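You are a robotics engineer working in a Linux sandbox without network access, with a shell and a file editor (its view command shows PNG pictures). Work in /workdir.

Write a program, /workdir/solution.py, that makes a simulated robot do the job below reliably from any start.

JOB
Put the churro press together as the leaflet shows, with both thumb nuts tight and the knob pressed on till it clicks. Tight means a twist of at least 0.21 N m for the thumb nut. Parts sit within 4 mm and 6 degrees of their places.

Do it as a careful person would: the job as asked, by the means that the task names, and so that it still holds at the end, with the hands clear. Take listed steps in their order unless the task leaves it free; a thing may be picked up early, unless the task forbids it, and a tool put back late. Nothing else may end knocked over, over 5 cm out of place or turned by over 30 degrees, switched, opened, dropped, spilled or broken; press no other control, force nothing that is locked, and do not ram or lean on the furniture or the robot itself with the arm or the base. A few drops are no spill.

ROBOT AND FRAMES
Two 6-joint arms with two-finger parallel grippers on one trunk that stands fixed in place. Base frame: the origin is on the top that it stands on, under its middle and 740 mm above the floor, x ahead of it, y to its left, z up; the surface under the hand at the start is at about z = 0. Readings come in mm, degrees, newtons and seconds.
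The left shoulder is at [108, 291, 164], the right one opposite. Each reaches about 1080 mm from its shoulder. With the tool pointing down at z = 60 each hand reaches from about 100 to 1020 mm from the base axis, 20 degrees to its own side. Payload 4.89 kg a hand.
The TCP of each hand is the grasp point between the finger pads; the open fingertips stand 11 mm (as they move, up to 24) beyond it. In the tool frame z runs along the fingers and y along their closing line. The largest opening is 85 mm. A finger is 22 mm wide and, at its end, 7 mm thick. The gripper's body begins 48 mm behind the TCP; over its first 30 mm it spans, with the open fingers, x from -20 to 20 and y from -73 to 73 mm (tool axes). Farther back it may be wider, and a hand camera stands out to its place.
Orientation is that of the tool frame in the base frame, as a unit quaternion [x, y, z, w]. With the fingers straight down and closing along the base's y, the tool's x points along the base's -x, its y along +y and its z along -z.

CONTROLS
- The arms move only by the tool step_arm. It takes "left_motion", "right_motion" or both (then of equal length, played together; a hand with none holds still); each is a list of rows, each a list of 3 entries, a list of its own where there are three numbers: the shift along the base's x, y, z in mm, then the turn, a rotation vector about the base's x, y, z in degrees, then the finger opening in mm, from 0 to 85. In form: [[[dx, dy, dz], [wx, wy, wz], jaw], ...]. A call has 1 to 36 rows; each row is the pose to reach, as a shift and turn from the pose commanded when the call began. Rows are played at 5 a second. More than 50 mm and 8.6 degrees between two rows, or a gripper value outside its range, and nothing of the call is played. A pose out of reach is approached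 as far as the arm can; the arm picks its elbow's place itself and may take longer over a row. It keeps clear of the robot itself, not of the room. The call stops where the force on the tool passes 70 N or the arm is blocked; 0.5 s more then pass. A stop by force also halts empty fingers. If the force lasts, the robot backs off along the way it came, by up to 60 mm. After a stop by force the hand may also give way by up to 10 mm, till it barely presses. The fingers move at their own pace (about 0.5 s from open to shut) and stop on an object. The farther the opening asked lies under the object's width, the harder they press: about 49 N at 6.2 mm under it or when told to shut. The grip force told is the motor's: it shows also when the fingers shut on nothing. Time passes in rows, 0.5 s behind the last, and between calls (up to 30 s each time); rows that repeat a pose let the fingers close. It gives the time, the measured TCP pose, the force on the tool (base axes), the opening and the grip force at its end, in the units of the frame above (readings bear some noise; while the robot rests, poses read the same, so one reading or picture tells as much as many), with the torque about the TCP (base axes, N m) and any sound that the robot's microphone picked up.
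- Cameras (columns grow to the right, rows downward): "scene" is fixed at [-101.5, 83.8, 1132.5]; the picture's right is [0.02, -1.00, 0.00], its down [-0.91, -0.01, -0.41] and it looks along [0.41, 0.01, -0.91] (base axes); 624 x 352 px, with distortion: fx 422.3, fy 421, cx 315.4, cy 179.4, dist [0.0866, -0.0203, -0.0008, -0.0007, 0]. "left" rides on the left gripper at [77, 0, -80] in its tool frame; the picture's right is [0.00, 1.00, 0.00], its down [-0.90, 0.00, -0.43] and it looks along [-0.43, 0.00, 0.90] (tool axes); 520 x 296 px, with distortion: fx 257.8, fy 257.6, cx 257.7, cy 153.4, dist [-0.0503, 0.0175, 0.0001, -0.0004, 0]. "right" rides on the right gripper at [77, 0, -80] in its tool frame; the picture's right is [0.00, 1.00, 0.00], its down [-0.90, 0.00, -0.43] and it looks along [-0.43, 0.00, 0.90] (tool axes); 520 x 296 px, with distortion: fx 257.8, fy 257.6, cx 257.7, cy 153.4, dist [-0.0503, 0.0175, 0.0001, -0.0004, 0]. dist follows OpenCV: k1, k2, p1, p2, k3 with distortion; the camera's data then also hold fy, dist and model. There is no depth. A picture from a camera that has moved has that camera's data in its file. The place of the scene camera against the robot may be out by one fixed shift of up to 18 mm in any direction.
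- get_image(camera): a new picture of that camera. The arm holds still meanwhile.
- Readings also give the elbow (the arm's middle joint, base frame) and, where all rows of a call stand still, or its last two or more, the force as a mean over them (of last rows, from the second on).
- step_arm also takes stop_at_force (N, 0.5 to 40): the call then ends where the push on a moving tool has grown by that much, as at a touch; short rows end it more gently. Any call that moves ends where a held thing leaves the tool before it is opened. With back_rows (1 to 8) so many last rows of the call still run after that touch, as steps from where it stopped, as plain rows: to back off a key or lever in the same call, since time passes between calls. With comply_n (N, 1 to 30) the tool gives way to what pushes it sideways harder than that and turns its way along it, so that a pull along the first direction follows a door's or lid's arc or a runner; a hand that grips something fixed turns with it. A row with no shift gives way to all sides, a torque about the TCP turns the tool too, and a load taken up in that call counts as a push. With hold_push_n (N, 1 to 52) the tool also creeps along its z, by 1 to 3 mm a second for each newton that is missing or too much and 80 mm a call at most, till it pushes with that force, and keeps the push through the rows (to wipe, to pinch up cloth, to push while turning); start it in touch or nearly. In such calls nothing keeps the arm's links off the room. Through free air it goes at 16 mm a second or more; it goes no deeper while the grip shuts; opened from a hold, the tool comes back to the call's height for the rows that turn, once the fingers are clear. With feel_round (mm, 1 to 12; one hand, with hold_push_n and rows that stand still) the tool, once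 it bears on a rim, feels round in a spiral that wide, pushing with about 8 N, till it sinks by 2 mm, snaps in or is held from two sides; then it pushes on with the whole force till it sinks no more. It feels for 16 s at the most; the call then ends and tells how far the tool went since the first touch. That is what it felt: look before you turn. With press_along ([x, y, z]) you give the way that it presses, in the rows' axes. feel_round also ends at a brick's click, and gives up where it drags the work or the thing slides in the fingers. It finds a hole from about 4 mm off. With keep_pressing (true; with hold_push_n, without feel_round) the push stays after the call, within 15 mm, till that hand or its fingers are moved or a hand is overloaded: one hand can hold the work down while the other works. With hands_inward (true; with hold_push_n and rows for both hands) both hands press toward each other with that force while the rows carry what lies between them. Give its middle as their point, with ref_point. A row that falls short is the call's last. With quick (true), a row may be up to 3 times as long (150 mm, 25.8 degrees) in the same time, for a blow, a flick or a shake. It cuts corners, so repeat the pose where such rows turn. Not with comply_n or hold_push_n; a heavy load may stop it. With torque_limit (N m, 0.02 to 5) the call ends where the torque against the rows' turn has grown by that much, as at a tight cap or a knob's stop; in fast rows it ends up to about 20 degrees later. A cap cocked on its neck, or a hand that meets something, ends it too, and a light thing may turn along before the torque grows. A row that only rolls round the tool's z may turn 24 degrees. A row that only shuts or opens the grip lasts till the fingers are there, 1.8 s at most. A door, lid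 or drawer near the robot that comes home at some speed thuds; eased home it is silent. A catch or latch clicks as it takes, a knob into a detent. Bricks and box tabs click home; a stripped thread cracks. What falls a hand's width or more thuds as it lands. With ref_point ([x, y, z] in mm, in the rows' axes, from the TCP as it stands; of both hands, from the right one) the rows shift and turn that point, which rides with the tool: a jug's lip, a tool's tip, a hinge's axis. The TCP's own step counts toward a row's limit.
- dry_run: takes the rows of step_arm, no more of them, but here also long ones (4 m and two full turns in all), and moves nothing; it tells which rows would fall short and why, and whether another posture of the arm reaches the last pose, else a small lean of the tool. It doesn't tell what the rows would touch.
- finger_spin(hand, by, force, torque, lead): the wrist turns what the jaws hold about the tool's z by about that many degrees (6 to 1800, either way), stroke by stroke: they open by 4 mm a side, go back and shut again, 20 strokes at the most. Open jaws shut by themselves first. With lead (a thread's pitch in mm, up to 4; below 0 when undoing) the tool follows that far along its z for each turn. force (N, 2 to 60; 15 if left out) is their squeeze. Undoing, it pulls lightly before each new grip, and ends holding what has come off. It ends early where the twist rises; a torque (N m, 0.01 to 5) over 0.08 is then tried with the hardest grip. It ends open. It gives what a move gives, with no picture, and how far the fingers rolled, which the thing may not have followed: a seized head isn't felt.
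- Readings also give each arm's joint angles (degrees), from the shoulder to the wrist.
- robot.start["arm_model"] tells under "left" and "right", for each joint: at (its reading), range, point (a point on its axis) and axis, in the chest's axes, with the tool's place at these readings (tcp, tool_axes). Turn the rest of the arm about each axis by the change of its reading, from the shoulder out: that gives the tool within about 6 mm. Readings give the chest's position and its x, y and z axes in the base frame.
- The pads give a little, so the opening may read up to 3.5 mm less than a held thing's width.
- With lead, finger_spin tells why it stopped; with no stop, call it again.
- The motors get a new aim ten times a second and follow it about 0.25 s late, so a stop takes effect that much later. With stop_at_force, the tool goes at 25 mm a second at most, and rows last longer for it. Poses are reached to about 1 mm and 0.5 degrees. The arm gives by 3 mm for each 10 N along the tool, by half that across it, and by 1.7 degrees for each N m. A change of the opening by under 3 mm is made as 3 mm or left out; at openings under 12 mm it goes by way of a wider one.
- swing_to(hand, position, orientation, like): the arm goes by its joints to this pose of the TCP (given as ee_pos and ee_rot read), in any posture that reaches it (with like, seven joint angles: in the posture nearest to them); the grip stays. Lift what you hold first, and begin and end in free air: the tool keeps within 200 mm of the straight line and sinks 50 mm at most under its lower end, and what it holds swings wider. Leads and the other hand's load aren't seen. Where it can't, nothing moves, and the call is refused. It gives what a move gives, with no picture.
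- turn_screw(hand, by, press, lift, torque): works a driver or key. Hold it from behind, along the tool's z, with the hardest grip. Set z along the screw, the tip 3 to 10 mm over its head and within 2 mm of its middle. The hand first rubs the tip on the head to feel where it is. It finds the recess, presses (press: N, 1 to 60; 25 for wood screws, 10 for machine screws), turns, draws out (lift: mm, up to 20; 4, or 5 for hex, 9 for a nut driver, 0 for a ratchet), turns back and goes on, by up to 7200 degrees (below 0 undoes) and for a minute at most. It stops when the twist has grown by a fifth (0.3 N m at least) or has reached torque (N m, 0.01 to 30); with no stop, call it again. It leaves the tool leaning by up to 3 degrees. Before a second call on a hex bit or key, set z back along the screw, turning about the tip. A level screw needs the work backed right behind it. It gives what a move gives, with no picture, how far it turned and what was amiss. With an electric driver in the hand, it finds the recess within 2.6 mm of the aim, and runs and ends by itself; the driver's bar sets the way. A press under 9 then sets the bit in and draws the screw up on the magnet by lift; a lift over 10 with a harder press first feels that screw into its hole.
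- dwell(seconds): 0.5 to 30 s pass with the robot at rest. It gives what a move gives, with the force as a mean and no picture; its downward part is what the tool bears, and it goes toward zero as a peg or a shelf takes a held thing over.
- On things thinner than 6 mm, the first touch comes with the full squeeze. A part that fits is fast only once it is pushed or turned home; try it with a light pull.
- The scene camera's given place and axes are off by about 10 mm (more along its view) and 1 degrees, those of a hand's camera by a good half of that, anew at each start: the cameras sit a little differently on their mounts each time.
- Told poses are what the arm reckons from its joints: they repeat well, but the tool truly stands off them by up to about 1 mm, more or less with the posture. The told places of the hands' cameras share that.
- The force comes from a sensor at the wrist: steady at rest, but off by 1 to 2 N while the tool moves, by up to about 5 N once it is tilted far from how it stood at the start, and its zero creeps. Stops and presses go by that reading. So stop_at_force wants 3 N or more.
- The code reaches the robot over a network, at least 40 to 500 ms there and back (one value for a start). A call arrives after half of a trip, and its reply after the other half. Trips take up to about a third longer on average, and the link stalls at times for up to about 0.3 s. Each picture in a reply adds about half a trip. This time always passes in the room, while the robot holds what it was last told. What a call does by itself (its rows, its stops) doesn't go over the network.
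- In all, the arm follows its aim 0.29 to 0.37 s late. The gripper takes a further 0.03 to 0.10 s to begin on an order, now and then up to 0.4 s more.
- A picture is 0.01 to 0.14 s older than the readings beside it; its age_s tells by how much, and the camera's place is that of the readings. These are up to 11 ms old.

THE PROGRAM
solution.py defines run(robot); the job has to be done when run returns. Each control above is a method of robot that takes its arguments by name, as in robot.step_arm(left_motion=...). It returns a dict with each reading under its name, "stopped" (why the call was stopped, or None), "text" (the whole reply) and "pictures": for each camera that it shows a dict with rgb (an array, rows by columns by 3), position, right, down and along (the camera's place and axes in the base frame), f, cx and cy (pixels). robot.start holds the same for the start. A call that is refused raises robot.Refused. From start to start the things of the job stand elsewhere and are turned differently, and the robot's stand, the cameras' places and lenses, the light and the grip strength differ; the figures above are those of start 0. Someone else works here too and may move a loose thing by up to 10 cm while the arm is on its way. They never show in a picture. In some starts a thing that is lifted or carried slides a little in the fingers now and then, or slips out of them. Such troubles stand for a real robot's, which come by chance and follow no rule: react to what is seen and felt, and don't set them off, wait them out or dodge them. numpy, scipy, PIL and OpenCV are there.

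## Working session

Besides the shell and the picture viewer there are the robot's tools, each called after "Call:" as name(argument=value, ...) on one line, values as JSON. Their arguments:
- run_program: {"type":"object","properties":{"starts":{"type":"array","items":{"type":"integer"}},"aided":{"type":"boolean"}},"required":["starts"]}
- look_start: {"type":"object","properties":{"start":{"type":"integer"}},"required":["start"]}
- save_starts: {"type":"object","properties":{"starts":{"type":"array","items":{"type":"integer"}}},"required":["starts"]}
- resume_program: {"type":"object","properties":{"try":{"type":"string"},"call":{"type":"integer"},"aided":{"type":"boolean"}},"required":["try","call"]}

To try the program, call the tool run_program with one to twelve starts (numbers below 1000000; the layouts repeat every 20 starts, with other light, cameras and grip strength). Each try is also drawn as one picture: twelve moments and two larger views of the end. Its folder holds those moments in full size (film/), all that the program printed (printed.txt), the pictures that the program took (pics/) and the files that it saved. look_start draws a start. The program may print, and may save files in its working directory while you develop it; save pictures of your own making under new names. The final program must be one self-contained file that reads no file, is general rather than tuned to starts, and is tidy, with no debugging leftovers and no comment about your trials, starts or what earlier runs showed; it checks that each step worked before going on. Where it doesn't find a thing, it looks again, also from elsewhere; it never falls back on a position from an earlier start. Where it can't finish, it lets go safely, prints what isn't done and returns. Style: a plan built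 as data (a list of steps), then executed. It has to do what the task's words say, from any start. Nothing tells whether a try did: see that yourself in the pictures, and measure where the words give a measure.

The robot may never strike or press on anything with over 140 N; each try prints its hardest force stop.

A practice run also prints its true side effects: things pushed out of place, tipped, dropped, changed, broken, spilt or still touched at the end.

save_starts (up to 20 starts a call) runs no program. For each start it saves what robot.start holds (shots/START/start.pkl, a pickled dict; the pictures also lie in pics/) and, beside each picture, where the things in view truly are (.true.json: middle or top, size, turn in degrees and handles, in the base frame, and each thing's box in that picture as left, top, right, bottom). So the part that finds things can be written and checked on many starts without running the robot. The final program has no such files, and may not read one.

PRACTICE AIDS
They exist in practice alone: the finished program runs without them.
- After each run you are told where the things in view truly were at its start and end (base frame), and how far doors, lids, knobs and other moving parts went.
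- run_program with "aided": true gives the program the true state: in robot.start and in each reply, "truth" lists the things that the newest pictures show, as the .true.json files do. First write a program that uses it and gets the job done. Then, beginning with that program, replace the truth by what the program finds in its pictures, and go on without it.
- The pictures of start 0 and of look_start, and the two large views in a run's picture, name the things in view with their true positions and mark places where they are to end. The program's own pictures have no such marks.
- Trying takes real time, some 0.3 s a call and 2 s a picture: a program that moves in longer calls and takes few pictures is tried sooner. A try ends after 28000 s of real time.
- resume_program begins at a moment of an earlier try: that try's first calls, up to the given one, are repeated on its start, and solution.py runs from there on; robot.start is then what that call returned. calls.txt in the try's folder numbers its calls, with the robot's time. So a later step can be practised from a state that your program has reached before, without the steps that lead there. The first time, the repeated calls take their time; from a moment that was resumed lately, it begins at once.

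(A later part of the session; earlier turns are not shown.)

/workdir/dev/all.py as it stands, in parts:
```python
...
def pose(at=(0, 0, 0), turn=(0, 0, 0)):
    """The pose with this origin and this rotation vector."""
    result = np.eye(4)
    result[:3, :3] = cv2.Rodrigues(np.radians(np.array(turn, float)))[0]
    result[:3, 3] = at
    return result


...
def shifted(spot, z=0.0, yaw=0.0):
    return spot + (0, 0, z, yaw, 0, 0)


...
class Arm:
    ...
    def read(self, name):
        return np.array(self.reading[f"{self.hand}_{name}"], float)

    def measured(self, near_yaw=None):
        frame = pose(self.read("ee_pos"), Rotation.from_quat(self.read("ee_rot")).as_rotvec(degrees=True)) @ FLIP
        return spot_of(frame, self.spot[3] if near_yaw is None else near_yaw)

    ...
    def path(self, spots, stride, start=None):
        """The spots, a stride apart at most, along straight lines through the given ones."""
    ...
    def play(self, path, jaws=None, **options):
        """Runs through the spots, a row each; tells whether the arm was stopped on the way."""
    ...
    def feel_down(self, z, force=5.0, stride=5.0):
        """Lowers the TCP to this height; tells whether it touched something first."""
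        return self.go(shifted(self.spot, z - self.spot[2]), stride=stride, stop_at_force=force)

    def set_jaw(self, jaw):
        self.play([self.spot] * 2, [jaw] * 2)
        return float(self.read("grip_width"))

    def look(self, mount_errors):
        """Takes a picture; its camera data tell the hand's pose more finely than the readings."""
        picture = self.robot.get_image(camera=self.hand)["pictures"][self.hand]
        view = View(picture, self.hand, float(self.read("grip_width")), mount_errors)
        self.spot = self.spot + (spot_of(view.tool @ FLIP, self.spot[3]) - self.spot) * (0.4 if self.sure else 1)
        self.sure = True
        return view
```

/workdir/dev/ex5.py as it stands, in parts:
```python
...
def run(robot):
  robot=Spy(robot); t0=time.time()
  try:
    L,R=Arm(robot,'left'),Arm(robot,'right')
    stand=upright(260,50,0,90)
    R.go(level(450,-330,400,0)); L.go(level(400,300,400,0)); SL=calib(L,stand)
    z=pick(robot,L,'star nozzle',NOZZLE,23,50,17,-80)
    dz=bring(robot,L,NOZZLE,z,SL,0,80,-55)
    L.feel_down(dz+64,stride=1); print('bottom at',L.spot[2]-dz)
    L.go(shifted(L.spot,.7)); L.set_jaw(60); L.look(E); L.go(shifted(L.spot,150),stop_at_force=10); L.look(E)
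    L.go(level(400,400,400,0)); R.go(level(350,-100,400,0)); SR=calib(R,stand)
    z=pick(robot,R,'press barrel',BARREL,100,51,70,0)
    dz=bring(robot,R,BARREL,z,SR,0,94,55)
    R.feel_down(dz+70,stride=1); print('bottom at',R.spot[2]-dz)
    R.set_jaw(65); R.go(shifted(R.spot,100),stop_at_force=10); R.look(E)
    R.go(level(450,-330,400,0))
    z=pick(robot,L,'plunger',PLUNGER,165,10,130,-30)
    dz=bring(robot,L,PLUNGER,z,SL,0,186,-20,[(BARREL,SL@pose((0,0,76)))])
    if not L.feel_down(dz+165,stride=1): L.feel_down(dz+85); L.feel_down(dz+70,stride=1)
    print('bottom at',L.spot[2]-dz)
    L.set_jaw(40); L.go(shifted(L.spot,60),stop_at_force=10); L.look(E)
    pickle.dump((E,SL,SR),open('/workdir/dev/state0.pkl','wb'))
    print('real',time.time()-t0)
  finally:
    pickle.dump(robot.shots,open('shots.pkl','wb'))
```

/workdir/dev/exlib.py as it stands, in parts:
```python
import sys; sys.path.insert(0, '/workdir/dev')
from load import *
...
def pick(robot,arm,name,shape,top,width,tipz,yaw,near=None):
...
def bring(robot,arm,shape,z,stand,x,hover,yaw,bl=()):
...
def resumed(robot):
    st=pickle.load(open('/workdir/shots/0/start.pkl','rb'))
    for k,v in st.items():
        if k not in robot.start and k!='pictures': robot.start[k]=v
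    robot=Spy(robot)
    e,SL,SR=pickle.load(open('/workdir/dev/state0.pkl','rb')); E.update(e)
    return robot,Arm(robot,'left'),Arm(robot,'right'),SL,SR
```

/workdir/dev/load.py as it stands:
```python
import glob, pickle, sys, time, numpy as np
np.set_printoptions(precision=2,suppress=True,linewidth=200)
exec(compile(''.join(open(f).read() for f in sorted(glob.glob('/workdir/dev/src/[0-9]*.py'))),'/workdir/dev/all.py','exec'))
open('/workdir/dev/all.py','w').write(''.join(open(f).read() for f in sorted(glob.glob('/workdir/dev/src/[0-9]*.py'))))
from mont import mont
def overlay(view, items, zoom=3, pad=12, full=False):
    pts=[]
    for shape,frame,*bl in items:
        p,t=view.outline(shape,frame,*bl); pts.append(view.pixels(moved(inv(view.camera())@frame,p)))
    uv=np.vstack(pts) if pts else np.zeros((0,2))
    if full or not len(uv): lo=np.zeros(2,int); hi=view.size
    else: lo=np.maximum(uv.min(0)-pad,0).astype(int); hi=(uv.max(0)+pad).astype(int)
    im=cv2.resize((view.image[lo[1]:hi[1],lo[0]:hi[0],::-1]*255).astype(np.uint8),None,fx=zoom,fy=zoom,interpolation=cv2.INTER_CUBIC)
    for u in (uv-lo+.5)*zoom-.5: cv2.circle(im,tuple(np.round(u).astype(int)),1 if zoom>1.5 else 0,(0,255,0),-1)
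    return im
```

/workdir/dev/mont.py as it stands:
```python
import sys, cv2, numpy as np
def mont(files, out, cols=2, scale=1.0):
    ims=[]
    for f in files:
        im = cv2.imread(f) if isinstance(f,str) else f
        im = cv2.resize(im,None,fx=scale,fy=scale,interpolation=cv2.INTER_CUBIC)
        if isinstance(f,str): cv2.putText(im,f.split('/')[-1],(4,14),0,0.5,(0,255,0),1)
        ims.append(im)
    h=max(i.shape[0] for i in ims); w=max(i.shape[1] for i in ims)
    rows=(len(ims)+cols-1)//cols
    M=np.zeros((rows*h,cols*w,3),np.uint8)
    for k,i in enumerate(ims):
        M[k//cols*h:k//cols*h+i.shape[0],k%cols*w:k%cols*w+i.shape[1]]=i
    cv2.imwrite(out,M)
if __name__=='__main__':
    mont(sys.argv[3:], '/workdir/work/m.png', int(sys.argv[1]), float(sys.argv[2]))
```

```bash
cd /workdir; head -3 runs/014_start0/printed.txt | cut -c1-300; tail -3 runs/014_start0/calls.txt; python dev/mont.py 3 1 runs/014_start0/pics/*_right.png; cat > solution.py <<'E'
import sys; sys.path.insert(0, '/workdir/dev')
from exlib import *
def run(robot):
  robot,L,R,SL,SR=resumed(robot)
  def nut():
    robot.get_image(camera='right'); print([t for t in robot.truth if 'nut' in t['name'] and t['centre'][2]>100])
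  try:
    R.jaw=21.6
    R.play([R.spot]*3,hold_push_n=4); nut()
    for by in (90,360,720):
        r=robot.finger_spin(hand='right',by=by,force=20,torque=0.3,lead=1.25); print(r['text'][r['text'].find('right_ee_rot'):]); nut()
  finally:
    pickle.dump(robot.shots,open('shots.pkl','wb'))
E
```

```text
  237.6 step_arm r {'stop_at_force': 5.0} [260.7, 49.5, 213.7] F [-0.2, 0.1, 0.9] T [-0.04, 0.0, -0.02] w 31.6 0.1 stopped in row 23 (right hand): the force on the tool changed by as much as was asked; the commanded 
  239.0 step_arm r  [260.7, 49.5, 213.7] F [0.1, -0.4, 0.3] T [0.02, 0.03, -0.03] w 50.4 0.0  
  243.4 step_arm r {'stop_at_force': 10} [260.1, 49.1, 303.6] F [-0.1, 0.1, 0.0] T [0.01, -0.02, -0.02] w 50.4 0.1  
148 271.8 s step_arm
149 272.0 s get_image
150 273.1 s step_arm
```

View /workdir/work/m.png

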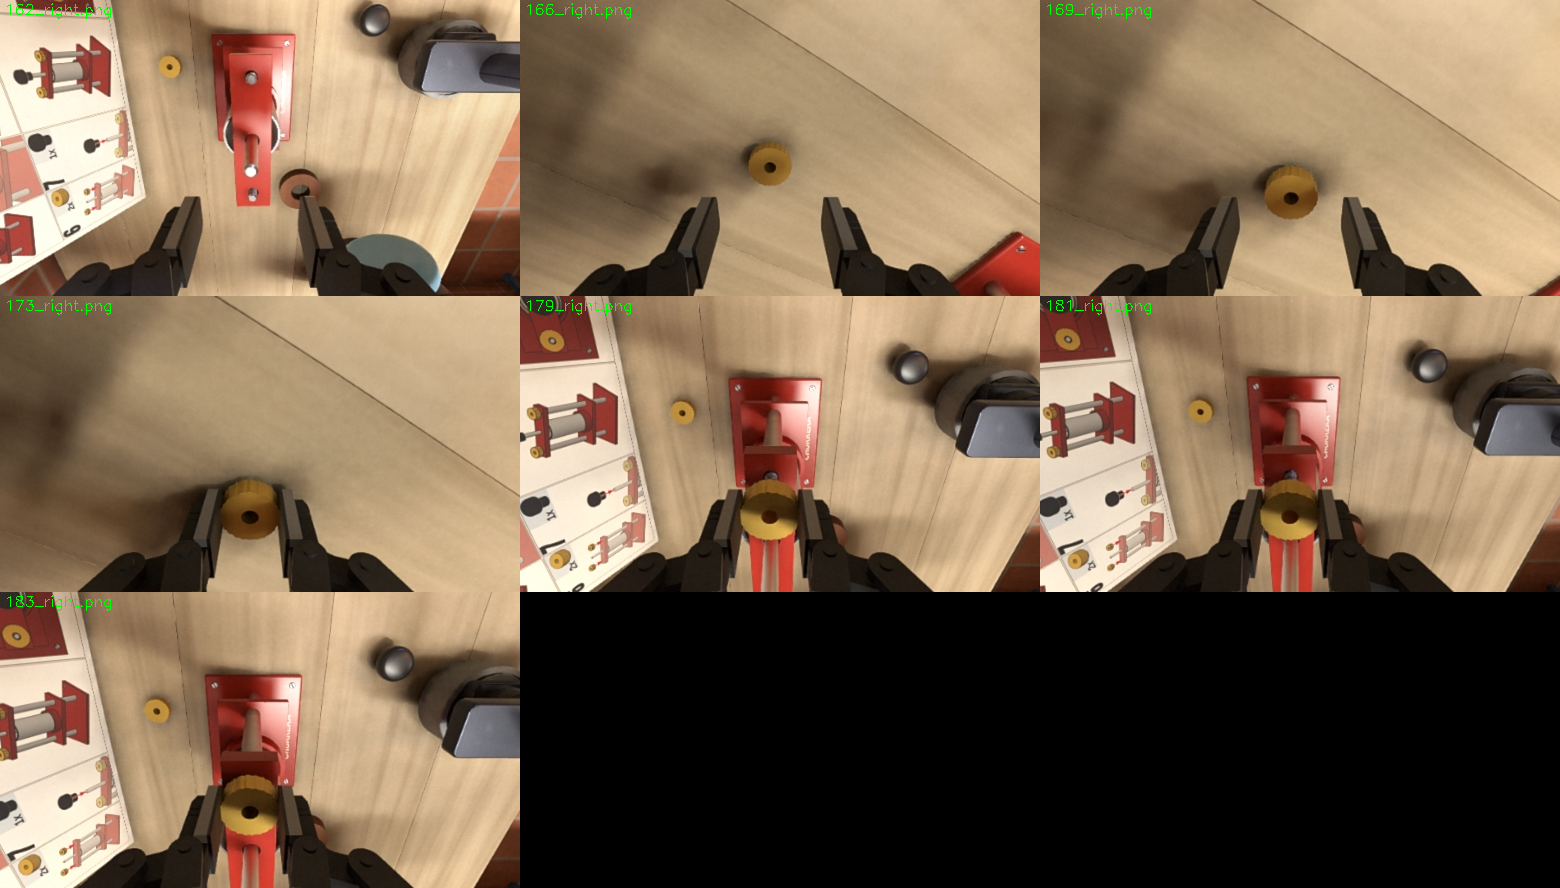

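Call:
resume_program(try="014_start0", call=150, aided=true)

```text
start 0: the program ran to its end; ended at 363 s after 8 calls; force stops 0; side effects: churro plunger is still touched; picture: runs/015_start0/film.png
truly, at the start (base frame, mm): star nozzle middle [288.0, 293.0, 12.0], turned 153.0 degrees; press barrel middle [307.0, -115.0, 50.0], turned 32.0 degrees; plunger middle [304.0, 215.0, 83.0], turned -88.0 degrees; yoke bar middle [15.0, -195.0, 6.0], turned -138.0 degrees; thumb nut middle [250.0, -255.0, 8.0], turned 95.0 degrees; thumb nut middle [377.0, 12.0, 8.0], turned -134.0 degrees; plunger knob middle [104.0, -47.0, 17.0], turned 132.0 degrees; leaflet middle [546.0, 27.0, 133.0], turned -92.0 degrees
truly, at the end (base frame, mm): press barrel middle [260.0, 50.0, 129.0], turned 88.0 degrees; plunger middle [260.0, 49.0, 162.0], turned -80.0 degrees; yoke bar middle [260.0, 50.0, 185.0], turned -89.0 degrees; thumb nut middle [260.0, -2.0, 202.0], turned 74.0 degrees; thumb nut middle [377.0, 12.0, 8.0], turned -134.0 degrees; plunger knob middle [104.0, -47.0, 17.0], turned 132.0 degrees; leaflet middle [546.0, 27.0, 133.0], turned -92.0 degrees; wooden ring middle [180.0, 220.0, 10.0], turned -90.0 degrees
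.01] w 29.6 47.9  
[{'name': 'thumb nut', 'centre': [260.0, -2.0, 206.0], 'size': [30.0, 30.0, 15.0], 'yaw': 156.0, 'tilt': 0, 'foot_top_z': [199.0, 214.0]}]
  282.9 finger_spin r {'hand': 'right', 'by': 90, 'force': 20, 'torque': 0.3, 'lead': 1.25} [260.2, -2.6, 224.4] F [-0.3, 0.5, 0.3] T [-0.07, -0.03, -0.03] w 44.8 0.1  {'fingers rolled': 90.0, 'strokes': 2}
right_ee_rot: [0.0, 1.0, 0.006, 0.001]
right_contact_force: [-0.3, 0.5, 0.3]
right_mean force: [-0.42, 0.21, 0.84]
right_wrist_torque: [-0.07, -0.03, -0.03]
right_grip_width: 44.8
right_grip_force: 0.1
right_joint angles: [47.3, -4.3, 0.0, 112.6, 108.8, 89.6, 47.4]
right_elbow: [33.1, -438.8, 588.0]
chest position: [0.2, -0.1, 164.1]
chest axes: [[1.0, 0.0, 0.0], [0.0, 1.0, 0.0], [0.0, 0.0, 1.0]]
fingers rolled: 90.0
strokes: 2
[{'name': 'thumb nut', 'centre': [260.0, -2.0, 206.0], 'size': [30.0, 30.0, 15.0], 'yaw': 66.0, 'tilt': 0, 'foot_top_z': [199.0, 214.0]}]
  312.1 finger_spin r {'hand': 'right', 'by': 360, 'force': 20, 'torque': 0.3, 'lead': 1.25} [260.0, -2.9, 222.9] F [-0.2, -0.2, 0.5] T [0.04, -0.04, 0.0] w 44.4 0.1  {'fingers rolled': 360.0, 'strokes': 4}
right_ee_rot: [-0.004, 1.0, 0.015, 0.003]
right_contact_force: [-0.2, -0.2, 0.5]
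right_mean force: [-0.1, 0.32, 0.11]
right_wrist_torque: [0.04, -0.04, 0.0]
right_grip_width: 44.4
right_grip_force: 0.1
right_joint angles: [47.0, -4.9, 0.0, 113.5, 110.1, 89.0, 46.5]
right_elbow: [29.9, -442.0, 588.0]
chest position: [0.2, -0.1, 164.1]
chest axes: [[1.0, 0.0, 0.0], [0.0, 1.0, 0.0], [0.0, 0.0, 1.0]]
fingers rolled: 360.0
strokes: 4
[{'name': 'thumb nut', 'centre': [260.0, -2.0, 205.0], 'size': [30.0, 30.0, 15.0], 'yaw': 68.0, 'tilt': 0, 'foot_top_z': [197.0, 212.0]}]
  362.5 finger_spin r {'hand': 'right', 'by': 720, 'force': 20, 'torque': 0.3, 'lead': 1.25} [260.1, -2.1, 219.0] F [-0.1, 0.1, -0.5] T [-0.01, -0.03, -0.02] w 44.0 0.0  {'fingers rolled': 720.0, 'strokes': 6}
right_ee_rot: [-0.002, 1.0, 0.021, 0.004]
right_contact_force: [-0.1, 0.1, -0.5]
right_mean force: [-0.33, -0.08, -0.35]
right_wrist_torque: [-0.01, -0.03, -0.02]
right_grip_width: 44.0
right_grip_force: 0.0
right_joint angles: [46.9, -4.9, 0.0, 114.4, 111.5, 88.7, 46.7]
right_elbow: [29.9, -441.9, 587.1]
chest position: [0.2, -0.1, 164.1]
chest axes: [[1.0, 0.0, 0.0], [0.0, 1.0, 0.0], [0.0, 0.0, 1.0]]
fingers rolled: 720.0
strokes: 6
[{'name': 'thumb nut', 'centre': [260.0, -2.0, 202.0], 'size': [30.0, 30.0, 15.0], 'yaw': 74.0, 'tilt': 0, 'foot_top_z': [195.0, 210.0]}]
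```

```bash
cd /workdir; cat runs/015_start0/printed.txt
```

```text
  274.9 step_arm r {'hold_push_n': 4} [260.2, -2.7, 226.7] F [-1.3, -0.8, 4.8] T [-0.03, -0.13, -0.01] w 29.6 47.9  
[{'name': 'thumb nut', 'centre': [260.0, -2.0, 206.0], 'size': [30.0, 30.0, 15.0], 'yaw': 156.0, 'tilt': 0, 'foot_top_z': [199.0, 214.0]}]
  282.9 finger_spin r {'hand': 'right', 'by': 90, 'force': 20, 'torque': 0.3, 'lead': 1.25} [260.2, -2.6, 224.4] F [-0.3, 0.5, 0.3] T [-0.07, -0.03, -0.03] w 44.8 0.1  {'fingers rolled': 90.0, 'strokes': 2}
right_ee_rot: [0.0, 1.0, 0.006, 0.001]
right_contact_force: [-0.3, 0.5, 0.3]
right_mean force: [-0.42, 0.21, 0.84]
right_wrist_torque: [-0.07, -0.03, -0.03]
right_grip_width: 44.8
right_grip_force: 0.1
right_joint angles: [47.3, -4.3, 0.0, 112.6, 108.8, 89.6, 47.4]
right_elbow: [33.1, -438.8, 588.0]
chest position: [0.2, -0.1, 164.1]
chest axes: [[1.0, 0.0, 0.0], [0.0, 1.0, 0.0], [0.0, 0.0, 1.0]]
fingers rolled: 90.0
strokes: 2
[{'name': 'thumb nut', 'centre': [260.0, -2.0, 206.0], 'size': [30.0, 30.0, 15.0], 'yaw': 66.0, 'tilt': 0, 'foot_top_z': [199.0, 214.0]}]
  312.1 finger_spin r {'hand': 'right', 'by': 360, 'force': 20, 'torque': 0.3, 'lead': 1.25} [260.0, -2.9, 222.9] F [-0.2, -0.2, 0.5] T [0.04, -0.04, 0.0] w 44.4 0.1  {'fingers rolled': 360.0, 'strokes': 4}
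right_ee_rot: [-0.004, 1.0, 0.015, 0.003]
right_contact_force: [-0.2, -0.2, 0.5]
right_mean force: [-0.1, 0.32, 0.11]
right_wrist_torque: [0.04, -0.04, 0.0]
right_grip_width: 44.4
right_grip_force: 0.1
right_joint angles: [47.0, -4.9, 0.0, 113.5, 110.1, 89.0, 46.5]
right_elbow: [29.9, -442.0, 588.0]
chest position: [0.2, -0.1, 164.1]
chest axes: [[1.0, 0.0, 0.0], [0.0, 1.0, 0.0], [0.0, 0.0, 1.0]]
fingers rolled: 360.0
strokes: 4
[{'name': 'thumb nut', 'centre': [260.0, -2.0, 205.0], 'size': [30.0, 30.0, 15.0], 'yaw': 68.0, 'tilt': 0, 'foot_top_z': [197.0, 212.0]}]
  362.5 finger_spin r {'hand': 'right', 'by': 720, 'force': 20, 'torque': 0.3, 'lead': 1.25} [260.1, -2.1, 219.0] F [-0.1, 0.1, -0.5] T [-0.01, -0.03, -0.02] w 44.0 0.0  {'fingers rolled': 720.0, 'strokes': 6}
right_ee_rot: [-0.002, 1.0, 0.021, 0.004]
right_contact_force: [-0.1, 0.1, -0.5]
right_mean force: [-0.33, -0.08, -0.35]
right_wrist_torque: [-0.01, -0.03, -0.02]
right_grip_width: 44.0
right_grip_force: 0.0
right_joint angles: [46.9, -4.9, 0.0, 114.4, 111.5, 88.7, 46.7]
right_elbow: [29.9, -441.9, 587.1]
chest position: [0.2, -0.1, 164.1]
chest axes: [[1.0, 0.0, 0.0], [0.0, 1.0, 0.0], [0.0, 0.0, 1.0]]
fingers rolled: 720.0
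strokes: 6
[{'name': 'thumb nut', 'centre': [260.0, -2.0, 202.0], 'size': [30.0, 30.0, 15.0], 'yaw': 74.0, 'tilt': 0, 'foot_top_z': [195.0, 210.0]}]
```

```bash
cd /workdir; cat > solution.py <<'E'
import sys; sys.path.insert(0, '/workdir/dev')
from exlib import *
def run(robot):
  robot,L,R,SL,SR=resumed(robot)
  def nut():
    robot.get_image(camera='right'); print([(t['centre'],t['yaw'],t['tilt'],t['foot_top_z']) for t in robot.truth if 'nut' in t['name'] and t['centre'][2]>100])
  try:
    R.jaw=24.; R.spot=np.array([260.7,-2.43,226.9,90,0,0]); 
    R.go(shifted(R.spot,-1,50))
    for k in range(30):
        s=R.spot.copy()
        stop=R.play([s]+[shifted(s,0,-10*i) for i in range(1,11)],[25]*11,torque_limit=0.1)
        if stop: print(robot.last['text']); break
        s=R.spot.copy()
        R.play([s]+[shifted(s,0,20*i) for i in range(1,6)]+[shifted(s,-.35,100)],[38]*7)
        if k%6==0: nut()
    nut()
    R.set_jaw(21)
    for k in range(14):
        R.go(shifted(R.spot,0,-3)); print(R.measured()[3],R.spot[3])
        if abs(R.read('wrist_torque')[2])>.45: break
    nut()
  finally:
    pickle.dump(robot.shots,open('shots.pkl','wb'))
E
```

```text
(no output)
```

Call:
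resume_program(try="014_start0", call=150, aided=true)

```text
start 0: the program ran to its end; ended at 423 s after 56 calls; force stops 0; side effects: churro nut is still touched; picture: runs/016_start0/film.png
truly, at the start (base frame, mm): star nozzle middle [288.0, 293.0, 12.0], turned 153.0 degrees; press barrel middle [307.0, -115.0, 50.0], turned 32.0 degrees; plunger middle [304.0, 215.0, 83.0], turned -88.0 degrees; yoke bar middle [15.0, -195.0, 6.0], turned -138.0 degrees; thumb nut middle [250.0, -255.0, 8.0], turned 95.0 degrees; thumb nut middle [377.0, 12.0, 8.0], turned -134.0 degrees; plunger knob middle [104.0, -47.0, 17.0], turned 132.0 degrees; leaflet middle [546.0, 27.0, 133.0], turned -92.0 degrees
truly, at the end (base frame, mm): press barrel middle [260.0, 50.0, 129.0], turned 88.0 degrees; plunger middle [260.0, 49.0, 162.0], turned -80.0 degrees; yoke bar middle [260.0, 49.0, 185.0], turned -90.0 degrees; thumb nut middle [260.0, -2.0, 199.0], turned 142.0 degrees; thumb nut middle [377.0, 12.0, 8.0], turned -134.0 degrees; plunger knob middle [104.0, -47.0, 17.0], turned 132.0 degrees; leaflet middle [546.0, 27.0, 133.0], turned -92.0 degrees; wooden ring middle [180.0, 220.0, 10.0], turned -90.0 degrees
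-2.2, 220.0] F [-0.6, -0.2, 0.0] T [0.04, -0.09, 0.0] w 38.4 0.0  
[([260.0, -2.0, 200.0], 57.0, 0, [192.0, 207.0])]
  403.9 step_arm r {'torque_limit': 0.1} [260.4, -2.3, 219.8] F [0.1, 0.8, 0.1] T [-0.09, 0.0, -0.01] w 29.6 31.8  
  406.3 step_arm r  [260.5, -2.2, 220.0] F [-0.1, -0.2, 0.2] T [0.05, -0.02, -0.02] w 38.0 0.1  
  409.6 step_arm r {'torque_limit': 0.1} [260.5, -2.2, 219.8] F [0.1, -0.1, 0.2] T [0.02, 0.01, 0.03] w 30.0 28.3  
  412.0 step_arm r  [260.6, -1.9, 219.2] F [-0.2, -0.1, 0.2] T [0.01, -0.04, -0.03] w 38.0 0.1  
  415.5 step_arm r {'torque_limit': 0.1} [260.5, -2.0, 219.1] F [0.1, -0.8, 0.3] T [0.08, 0.1, -0.13] w 29.2 23.3 stopped in row 8 (right hand): the torque grew by the amount asked; the commanded pose is now the me 
t: 415.5
left_ee_pos: [420.2, 350.2, 380.2]
left_ee_rot: [-0.001, 1.0, 0.002, 0.003]
left_contact_force: [-1.1, 0.1, 0.6]
left_wrist_torque: [-0.01, -0.18, 0.01]
left_grip_width: 56.0
left_grip_force: 0.0
left_joint angles: [-10.4, -20.3, 0.0, 101.6, 81.6, 90.1, -10.3]
left_elbow: [-84.1, 386.9, 563.1]
right_ee_pos: [260.5, -2.0, 219.1]
right_ee_rot: [-0.635, 0.773, 0.004, 0.007]
right_contact_force: [0.1, -0.8, 0.3]
right_wrist_torque: [0.08, 0.1, -0.13]
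right_grip_width: 29.2
right_grip_force: 23.3
right_joint angles: [47.3, -4.2, 0.0, 113.3, 109.9, 89.6, -31.4]
right_elbow: [34.0, -438.0, 588.0]
right joints allow a turn about the tool's z of: [200.0, -140.0]
chest position: [0.2, -0.1, 164.1]
chest axes: [[1.0, 0.0, 0.0], [0.0, 1.0, 0.0], [0.0, 0.0, 1.0]]
stopped in row 8 (right hand): the torque grew by the amount asked; the commanded pose is now the measured one
[([260.0, -2.0, 199.0], 155.0, 0, [191.0, 206.0])]
  417.2 step_arm r  [260.5, -2.0, 219.1] F [-0.2, -0.8, 1.4] T [-0.03, 0.03, 0.01] w 29.2 47.5  
  418.2 step_arm r  [260.5, -2.0, 219.1] F [-0.1, 0.4, 0.3] T [-0.13, -0.15, 0.22] w 29.2 46.8  
76.51512485898104 75.80571352115618
  419.2 step_arm r  [260.5, -2.0, 219.1] F [-0.2, -0.3, 0.6] T [0.09, 0.09, 0.28] w 29.2 47.6  
73.58030560976644 72.80571352115618
  420.2 step_arm r  [260.5, -2.0, 219.1] F [0.1, 0.6, 0.3] T [-0.16, -0.31, 0.34] w 29.2 47.2  
70.62314604687506 69.80571352115618
  421.2 step_arm r  [260.5, -2.0, 219.0] F [0.8, -1.2, 0.7] T [0.12, 0.18, 0.38] w 29.2 47.3  
67.82556494530974 66.80571352115618
  422.2 step_arm r  [260.5, -2.0, 219.0] F [0.4, -0.2, 0.2] T [-0.02, -0.02, 0.58] w 29.2 47.4  
65.25103414300438 63.80571352115618
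[([260.0, -2.0, 199.0], 142.0, 0, [191.0, 206.0])]
```

```bash
cd /workdir; cut -c1-260 runs/016_start0/printed.txt | sed 's/step_arm r//; s/{.torque_limit.: 0.1}/TL/' | grep -v "^left_\|^chest" | awk 'NR<10 || NR>40'
```

```text
  276.6   [260.6, -2.5, 226.3] F [0.0, 0.7, 0.4] T [-0.1, -0.01, 0.03] w 29.2 28.1  
  279.6  TL [260.1, -2.6, 225.9] F [-1.2, -0.1, 0.0] T [0.05, -0.07, 0.02] w 29.2 28.1  
  282.1   [260.2, -2.5, 225.7] F [-0.6, -0.3, 0.4] T [0.05, -0.09, 0.01] w 38.4 0.1  
[([260.0, -2.0, 206.0], 58.0, 0, [199.0, 214.0])]
  285.6  TL [260.5, -2.2, 225.6] F [-0.2, 0.2, 0.4] T [-0.02, -0.03, 0.01] w 29.6 27.2  
  288.0   [260.5, -2.1, 225.4] F [-0.2, -0.5, 0.3] T [0.07, -0.03, 0.0] w 38.0 0.0  
  291.6  TL [260.6, -2.2, 225.3] F [0.1, -0.2, 0.2] T [-0.02, 0.02, 0.0] w 30.0 28.7  
  294.0   [260.8, -2.0, 225.0] F [-0.3, -0.3, 0.2] T [0.01, -0.05, -0.03] w 38.0 0.1  
  298.4  TL [260.3, -2.2, 224.6] F [-0.2, 0.1, -0.1] T [-0.02, -0.04, -0.02] w 29.2 28.2  
  397.1  TL [260.4, -2.4, 219.8] F [0.3, 0.4, 0.1] T [0.01, 0.01, 0.0] w 29.2 23.9  
  400.4   [260.6, -2.2, 220.0] F [-0.6, -0.2, 0.0] T [0.04, -0.09, 0.0] w 38.4 0.0  
[([260.0, -2.0, 200.0], 57.0, 0, [192.0, 207.0])]
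  403.9  TL [260.4, -2.3, 219.8] F [0.1, 0.8, 0.1] T [-0.09, 0.0, -0.01] w 29.6 31.8  
  406.3   [260.5, -2.2, 220.0] F [-0.1, -0.2, 0.2] T [0.05, -0.02, -0.02] w 38.0 0.1  
  409.6  TL [260.5, -2.2, 219.8] F [0.1, -0.1, 0.2] T [0.02, 0.01, 0.03] w 30.0 28.3  
  412.0   [260.6, -1.9, 219.2] F [-0.2, -0.1, 0.2] T [0.01, -0.04, -0.03] w 38.0 0.1  
  415.5  TL [260.5, -2.0, 219.1] F [0.1, -0.8, 0.3] T [0.08, 0.1, -0.13] w 29.2 23.3 stopped in row 8 (right hand): the torque grew by the amount asked; the commanded pose is now the me 
t: 415.5
right_ee_pos: [260.5, -2.0, 219.1]
right_ee_rot: [-0.635, 0.773, 0.004, 0.007]
right_contact_force: [0.1, -0.8, 0.3]
right_wrist_torque: [0.08, 0.1, -0.13]
right_grip_width: 29.2
right_grip_force: 23.3
right_joint angles: [47.3, -4.2, 0.0, 113.3, 109.9, 89.6, -31.4]
right_elbow: [34.0, -438.0, 588.0]
right joints allow a turn about the tool's z of: [200.0, -140.0]
stopped in row 8 (right hand): the torque grew by the amount asked; the commanded pose is now the measured one
[([260.0, -2.0, 199.0], 155.0, 0, [191.0, 206.0])]
  417.2   [260.5, -2.0, 219.1] F [-0.2, -0.8, 1.4] T [-0.03, 0.03, 0.01] w 29.2 47.5  
  418.2   [260.5, -2.0, 219.1] F [-0.1, 0.4, 0.3] T [-0.13, -0.15, 0.22] w 29.2 46.8  
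76.51512485898104 75.80571352115618
  419.2   [260.5, -2.0, 219.1] F [-0.2, -0.3, 0.6] T [0.09, 0.09, 0.28] w 29.2 47.6  
73.58030560976644 72.80571352115618
  420.2   [260.5, -2.0, 219.1] F [0.1, 0.6, 0.3] T [-0.16, -0.31, 0.34] w 29.2 47.2  
70.62314604687506 69.80571352115618
  421.2   [260.5, -2.0, 219.0] F [0.8, -1.2, 0.7] T [0.12, 0.18, 0.38] w 29.2 47.3  
67.82556494530974 66.80571352115618
  422.2   [260.5, -2.0, 219.0] F [0.4, -0.2, 0.2] T [-0.02, -0.02, 0.58] w 29.2 47.4  
65.25103414300438 63.80571352115618
[([260.0, -2.0, 199.0], 142.0, 0, [191.0, 206.0])]
```

```bash
cd /workdir; tail -3 runs/016_start0/calls.txt; cat > solution.py <<'E'
import sys; sys.path.insert(0, '/workdir/dev')
from exlib import *
def run(robot):
  robot,L,R,SL,SR=resumed(robot)
  def nut():
    robot.get_image(camera='right'); print([(t['centre'],t['yaw'],t['tilt'],t['foot_top_z']) for t in robot.truth if 'nut' in t['name'] and t['centre'][2]>100])
  try:
    R.jaw=21.
    for k in range(3): r=robot.r.dwell(seconds=.5); print(r['right_wrist_torque'])
    print(r['text'])
    for k in range(16):
        R.go(shifted(R.spot,0,-4)); T=[robot.r.dwell(seconds=.5)['right_wrist_torque'][2] for i in range(4)]; print('   ',T,R.measured()[3],R.spot[3])
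        if k%4==3: nut()
  finally:
    pickle.dump(robot.shots,open('shots.pkl','wb'))
E
```

```text
204 421.2 s step_arm
205 422.2 s step_arm
206 422.5 s get_image
```

Call:
resume_program(try="016_start0", call=205, aided=true)

```text
start 0: the program ran to its end; ended at 524 s after 87 calls; force stops 0; side effects: churro nut is still touched; picture: runs/017_start0/film.png
truly, at the start (base frame, mm): star nozzle middle [288.0, 293.0, 12.0], turned 153.0 degrees; press barrel middle [307.0, -115.0, 50.0], turned 32.0 degrees; plunger middle [304.0, 215.0, 83.0], turned -88.0 degrees; yoke bar middle [15.0, -195.0, 6.0], turned -138.0 degrees; thumb nut middle [250.0, -255.0, 8.0], turned 95.0 degrees; thumb nut middle [377.0, 12.0, 8.0], turned -134.0 degrees; plunger knob middle [104.0, -47.0, 17.0], turned 132.0 degrees; leaflet middle [546.0, 27.0, 133.0], turned -92.0 degrees
truly, at the end (base frame, mm): press barrel middle [260.0, 50.0, 129.0], turned 88.0 degrees; plunger middle [260.0, 49.0, 162.0], turned -80.0 degrees; yoke bar middle [260.0, 49.0, 185.0], turned -90.0 degrees; thumb nut middle [260.0, -2.0, 199.0], turned 136.0 degrees; thumb nut middle [377.0, 12.0, 8.0], turned -134.0 degrees; plunger knob middle [104.0, -47.0, 17.0], turned 132.0 degrees; leaflet middle [546.0, 27.0, 133.0], turned -92.0 degrees; wooden ring middle [180.0, 220.0, 10.0], turned -90.0 degrees
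034143004375
  438.7 step_arm r  [260.4, -2.3, 218.8] F [0.3, -0.4, 0.3] T [0.01, -0.09, 0.54] w 29.6 48.3  
    [0.15, 0.1, 0.15, -0.07] 53.33730976942337 53.251034143004375
  444.6 step_arm r  [260.5, -2.2, 219.0] F [0.3, 0.1, 0.1] T [0.0, 0.0, 0.44] w 30.0 48.4  
    [0.03, -0.18, 0.01, 0.15] 49.030717494178674 49.251034143004375
[([260.0, -2.0, 199.0], 137.0, 0, [191.0, 206.0])]
  450.8 step_arm r  [260.5, -2.3, 218.8] F [0.9, -0.2, 0.6] T [0.0, 0.12, 0.32] w 30.0 49.2  
    [0.02, -0.25, 0.17, -0.3] 44.773849924405 45.251034143004375
  457.5 step_arm r  [260.5, -2.3, 218.7] F [-0.4, -0.1, 0.3] T [-0.25, -0.26, -0.07] w 29.6 48.6  
    [-0.32, 0.18, -0.36, 0.07] 40.13351387224921 41.251034143004375
  463.5 step_arm r  [260.5, -2.3, 219.1] F [-0.2, 0.1, 0.1] T [-0.04, -0.04, 0.06] w 29.2 48.0  
    [-0.1, -0.07, -0.24, -0.08] 36.21854460341504 37.251034143004375
  469.4 step_arm r  [260.5, -2.2, 219.3] F [-0.4, -0.8, 0.2] T [0.06, -0.11, 0.4] w 28.8 47.9  
    [0.19, 0.29, 0.19, 0.06] 32.77265809444856 33.251034143004375
[([260.0, -2.0, 199.0], 138.0, 0, [191.0, 206.0])]
  476.5 step_arm r  [260.6, -2.2, 219.6] F [0.9, 1.1, -0.2] T [-0.39, -0.08, 0.44] w 29.2 48.0  
    [0.12, 0.41, 0.14, 0.32] 28.822581021435383 29.251034143004375
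  482.4 step_arm r  [260.5, -2.2, 219.4] F [0.0, -0.6, 0.5] T [-0.01, -0.09, 0.57] w 29.6 48.5  
    [0.09, 0.07, 0.07, 0.14] 25.294732487128982 25.251034143004375
  488.3 step_arm r  [260.5, -2.2, 219.2] F [0.4, -0.5, 0.4] T [0.06, 0.01, 0.55] w 30.0 49.2  
    [0.25, 0.01, -0.15, 0.22] 20.73330294287811 21.251034143004375
  494.2 step_arm r  [260.4, -2.2, 219.1] F [0.4, -0.7, 0.5] T [0.07, 0.03, 0.39] w 30.0 48.8  
    [0.31, 0.24, -0.13, -0.02] 16.9088699578613 17.251034143004375
[([260.0, -2.0, 199.0], 136.0, 0, [191.0, 206.0])]
  500.4 step_arm r  [260.3, -2.2, 218.9] F [0.1, 0.0, 0.4] T [-0.09, -0.04, 0.3] w 30.0 48.9  
    [0.14, -0.02, -0.09, -0.18] 12.744668268545695 13.251034143004375
  506.3 step_arm r  [260.2, -2.2, 218.7] F [0.1, 0.3, 0.8] T [-0.07, -0.01, 0.2] w 29.6 48.9  
    [-0.08, -0.19, -0.26, -0.01] 8.375056086208474 9.251034143004375
  513.0 step_arm r  [260.1, -2.3, 218.7] F [-0.9, 1.3, 0.2] T [-0.23, -0.14, 0.03] w 29.2 47.4  
    [-0.35, -0.33, 0.08, -0.18] 4.127903599950997 5.251034143004375
  518.9 step_arm r  [260.0, -2.2, 219.0] F [0.1, -0.4, 0.4] T [0.07, 0.02, 0.42] w 28.8 47.0  
    [0.39, 0.05, 0.08, 0.1] 1.0313797173193393 1.2510341430043752
[([260.0, -2.0, 199.0], 136.0, 0, [191.0, 206.0])]
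```

```bash
cd /workdir; cut -c1-260 runs/017_start0/printed.txt | sed 's/step_arm r//; s/{.torque_limit.: 0.1}/TL/' | grep -v "^left_\|^chest"
```

```text
[0.19, 0.28, 0.14]
[-0.01, 0.07, 0.0]
[0.2, 0.29, 0.08]
t: 425.9
right_ee_pos: [260.4, -2.3, 219.2]
right_ee_rot: [-0.534, 0.846, 0.004, 0.008]
right_contact_force: [0.3, -0.9, 0.2]
right_mean force: [0.07, -0.14, 0.27]
right_wrist_torque: [0.2, 0.29, 0.08]
right_grip_width: 29.2
right_grip_force: 47.9
right_joint angles: [47.5, -4.2, 0.0, 113.3, 110.1, 89.8, -17.0]
right_elbow: [34.1, -438.0, 588.1]
  426.9   [260.5, -2.2, 219.1] F [0.8, 0.2, 0.4] T [-0.16, -0.03, 0.65] w 29.2 47.1  
    [0.24, 0.52, 0.55, 0.17] 61.33850792425599 61.251034143004375
  432.8   [260.5, -2.2, 219.0] F [1.1, 0.1, 0.0] T [-0.06, 0.03, 0.63] w 29.6 48.7  
    [0.17, 0.41, 0.0, 0.25] 57.130591295365235 57.251034143004375
  438.7   [260.4, -2.3, 218.8] F [0.3, -0.4, 0.3] T [0.01, -0.09, 0.54] w 29.6 48.3  
    [0.15, 0.1, 0.15, -0.07] 53.33730976942337 53.251034143004375
  444.6   [260.5, -2.2, 219.0] F [0.3, 0.1, 0.1] T [0.0, 0.0, 0.44] w 30.0 48.4  
    [0.03, -0.18, 0.01, 0.15] 49.030717494178674 49.251034143004375
[([260.0, -2.0, 199.0], 137.0, 0, [191.0, 206.0])]
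  450.8   [260.5, -2.3, 218.8] F [0.9, -0.2, 0.6] T [0.0, 0.12, 0.32] w 30.0 49.2  
    [0.02, -0.25, 0.17, -0.3] 44.773849924405 45.251034143004375
  457.5   [260.5, -2.3, 218.7] F [-0.4, -0.1, 0.3] T [-0.25, -0.26, -0.07] w 29.6 48.6  
    [-0.32, 0.18, -0.36, 0.07] 40.13351387224921 41.251034143004375
  463.5   [260.5, -2.3, 219.1] F [-0.2, 0.1, 0.1] T [-0.04, -0.04, 0.06] w 29.2 48.0  
    [-0.1, -0.07, -0.24, -0.08] 36.21854460341504 37.251034143004375
  469.4   [260.5, -2.2, 219.3] F [-0.4, -0.8, 0.2] T [0.06, -0.11, 0.4] w 28.8 47.9  
    [0.19, 0.29, 0.19, 0.06] 32.77265809444856 33.251034143004375
[([260.0, -2.0, 199.0], 138.0, 0, [191.0, 206.0])]
  476.5   [260.6, -2.2, 219.6] F [0.9, 1.1, -0.2] T [-0.39, -0.08, 0.44] w 29.2 48.0  
    [0.12, 0.41, 0.14, 0.32] 28.822581021435383 29.251034143004375
  482.4   [260.5, -2.2, 219.4] F [0.0, -0.6, 0.5] T [-0.01, -0.09, 0.57] w 29.6 48.5  
    [0.09, 0.07, 0.07, 0.14] 25.294732487128982 25.251034143004375
  488.3   [260.5, -2.2, 219.2] F [0.4, -0.5, 0.4] T [0.06, 0.01, 0.55] w 30.0 49.2  
    [0.25, 0.01, -0.15, 0.22] 20.73330294287811 21.251034143004375
  494.2   [260.4, -2.2, 219.1] F [0.4, -0.7, 0.5] T [0.07, 0.03, 0.39] w 30.0 48.8  
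    [0.31, 0.24, -0.13, -0.02] 16.9088699578613 17.251034143004375
[([260.0, -2.0, 199.0], 136.0, 0, [191.0, 206.0])]
  500.4   [260.3, -2.2, 218.9] F [0.1, 0.0, 0.4] T [-0.09, -0.04, 0.3] w 30.0 48.9  
    [0.14, -0.02, -0.09, -0.18] 12.744668268545695 13.251034143004375
  506.3   [260.2, -2.2, 218.7] F [0.1, 0.3, 0.8] T [-0.07, -0.01, 0.2] w 29.6 48.9  
    [-0.08, -0.19, -0.26, -0.01] 8.375056086208474 9.251034143004375
  513.0   [260.1, -2.3, 218.7] F [-0.9, 1.3, 0.2] T [-0.23, -0.14, 0.03] w 29.2 47.4  
    [-0.35, -0.33, 0.08, -0.18] 4.127903599950997 5.251034143004375
  518.9   [260.0, -2.2, 219.0] F [0.1, -0.4, 0.4] T [0.07, 0.02, 0.42] w 28.8 47.0  
    [0.39, 0.05, 0.08, 0.1] 1.0313797173193393 1.2510341430043752
[([260.0, -2.0, 199.0], 136.0, 0, [191.0, 206.0])]
```

```bash
cd /workdir; cat > solution.py <<'E'
import sys; sys.path.insert(0, '/workdir/dev')
from exlib import *
def run(robot):
  robot,L,R,SL,SR=resumed(robot)
  def knob():
    R.look(E); print([(t['centre'],t['yaw'],t['tilt'],t['foot_top_z']) for t in robot.truth if 'plunger' in t['name']])
  try:
    R.set_jaw(45); R.go(shifted(R.spot,90),stop_at_force=10); R.look(E)
    z=pick(robot,R,'plunger knob',KNOB,34,37.6,14,150)
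    bl=[(BARREL,SR@pose((0,0,79))),(PLUNGER,SR@pose((0,0,79))),(YOKE,SR@pose((0,0,179)))]
    dz=bring(robot,R,KNOB,z,SR,0,254,0,bl)
    knob()
    R.feel_down(dz+220,stride=1); print('bottom at',R.spot[2]-dz, dz); knob()
    for k in range(14):
        R.go(shifted(R.spot,-1.5)); print('   cmd',R.spot[2]-dz,'meas',R.measured()[2]-dz)
        if R.read('contact_force')[2]>52: break
    knob()
    R.go(R.spot)
  finally:
    pickle.dump(robot.shots,open('shots.pkl','wb'))
E
```

```text
(no output)
```

Call:
resume_program(try="016_start0", call=205, aided=true)

```text
start 0: the program ran to its end; ended at 476 s after 38 calls; force stops 0; side effects: churro knob is still touched; picture: runs/018_start0/film.png
truly, at the start (base frame, mm): star nozzle middle [288.0, 293.0, 12.0], turned 153.0 degrees; press barrel middle [307.0, -115.0, 50.0], turned 32.0 degrees; plunger middle [304.0, 215.0, 83.0], turned -88.0 degrees; yoke bar middle [15.0, -195.0, 6.0], turned -138.0 degrees; thumb nut middle [250.0, -255.0, 8.0], turned 95.0 degrees; thumb nut middle [377.0, 12.0, 8.0], turned -134.0 degrees; plunger knob middle [104.0, -47.0, 17.0], turned 132.0 degrees; leaflet middle [546.0, 27.0, 133.0], turned -92.0 degrees
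truly, at the end (base frame, mm): press barrel middle [260.0, 50.0, 129.0], turned 88.0 degrees; plunger middle [261.0, 50.0, 162.0], turned -80.0 degrees; yoke bar middle [260.0, 49.0, 185.0], turned -90.0 degrees; thumb nut middle [260.0, -2.0, 199.0], turned 142.0 degrees; thumb nut middle [377.0, 12.0, 8.0], turned -134.0 degrees; plunger knob middle [261.0, 51.0, 247.0], turned -18.0 degrees; wooden ring middle [180.0, 220.0, 10.0], turned -90.0 degrees; leaflet middle [546.0, 27.0, 133.0], turned -92.0 degrees
0] w 38.0 45.4 stopped in row 25 (right hand): the force on the tool changed by as much as was asked; the commanded 
bottom at 232.573774698053 37.12622530194699
[([261.0, 49.0, 162.0], -81.0, 0, [79.0, 244.0]), ([260.0, 50.0, 249.0], -18.0, 3, [231.0, 268.0])]
  461.4 step_arm r  [259.7, 49.2, 269.6] F [-0.2, 0.2, 2.6] T [-0.04, 0.09, 0.0] w 38.0 44.9  
   cmd 231.112310337672 meas 232.47377469805303
  462.4 step_arm r  [260.1, 49.7, 269.3] F [-1.2, 0.1, 6.5] T [-0.05, 0.1, -0.01] w 38.0 45.4  
   cmd 229.612310337672 meas 232.17377469805302
  463.4 step_arm r  [260.2, 49.9, 269.3] F [-0.9, -1.0, 8.6] T [-0.07, 0.14, -0.01] w 38.0 45.7  
   cmd 228.112310337672 meas 232.17377469805302
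  464.5 step_arm r  [260.3, 49.9, 269.0] F [-0.7, -1.7, 10.9] T [-0.15, 0.13, 0.0] w 38.0 45.5  
   cmd 231.873774698053 meas 231.873774698053
  465.5 step_arm r  [260.4, 50.0, 269.0] F [-0.8, -1.9, 13.8] T [-0.18, 0.11, 0.0] w 38.0 45.4  
   cmd 230.373774698053 meas 231.873774698053
  466.5 step_arm r  [260.6, 49.8, 268.9] F [-1.5, -1.9, 18.5] T [-0.17, 0.1, 0.01] w 38.0 45.5  
   cmd 228.873774698053 meas 231.773774698053
  467.5 step_arm r  [260.6, 50.0, 268.8] F [-1.6, -2.6, 21.0] T [-0.16, 0.08, 0.01] w 38.0 46.5  
   cmd 227.373774698053 meas 231.67377469805302
  468.5 step_arm r  [260.4, 50.0, 268.7] F [-1.2, -2.2, 25.2] T [-0.21, 0.08, 0.0] w 38.0 46.2  
   cmd 231.573774698053 meas 231.573774698053
  469.5 step_arm r  [260.6, 49.7, 268.6] F [-2.0, -2.1, 27.8] T [-0.1, 0.07, 0.01] w 38.0 45.6  
   cmd 230.073774698053 meas 231.47377469805303
  470.5 step_arm r  [260.6, 50.1, 267.6] F [-2.2, -2.6, 30.5] T [-0.2, 0.09, -0.01] w 38.0 45.9  {'heard': 'snap'}
   cmd 228.573774698053 meas 230.47377469805303
  471.5 step_arm r  [260.4, 50.4, 267.6] F [-1.6, -3.1, 32.3] T [-0.19, 0.09, -0.03] w 38.0 45.7  
   cmd 227.073774698053 meas 230.47377469805303
  472.5 step_arm r  [260.5, 50.4, 267.5] F [-1.7, -3.2, 36.6] T [-0.24, 0.05, -0.02] w 38.0 46.0  
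   cmd 225.573774698053 meas 230.373774698053
  473.5 step_arm r  [260.8, 50.5, 267.4] F [-3.3, -2.9, 38.8] T [-0.16, 0.03, -0.01] w 38.0 46.4  
   cmd 230.273774698053 meas 230.273774698053
  474.6 step_arm r  [260.4, 50.5, 267.2] F [-1.8, -3.1, 41.0] T [-0.12, 0.05, 0.0] w 38.0 45.9  
   cmd 228.773774698053 meas 230.073774698053
[([261.0, 50.0, 162.0], -80.0, 0, [79.0, 244.0]), ([261.0, 51.0, 247.0], -18.0, 0, [230.0, 264.0])]
  475.9 step_arm r  [260.4, 50.5, 267.2] F [-1.8, -2.9, 40.8] T [-0.14, 0.01, -0.02] w 38.0 45.6
```

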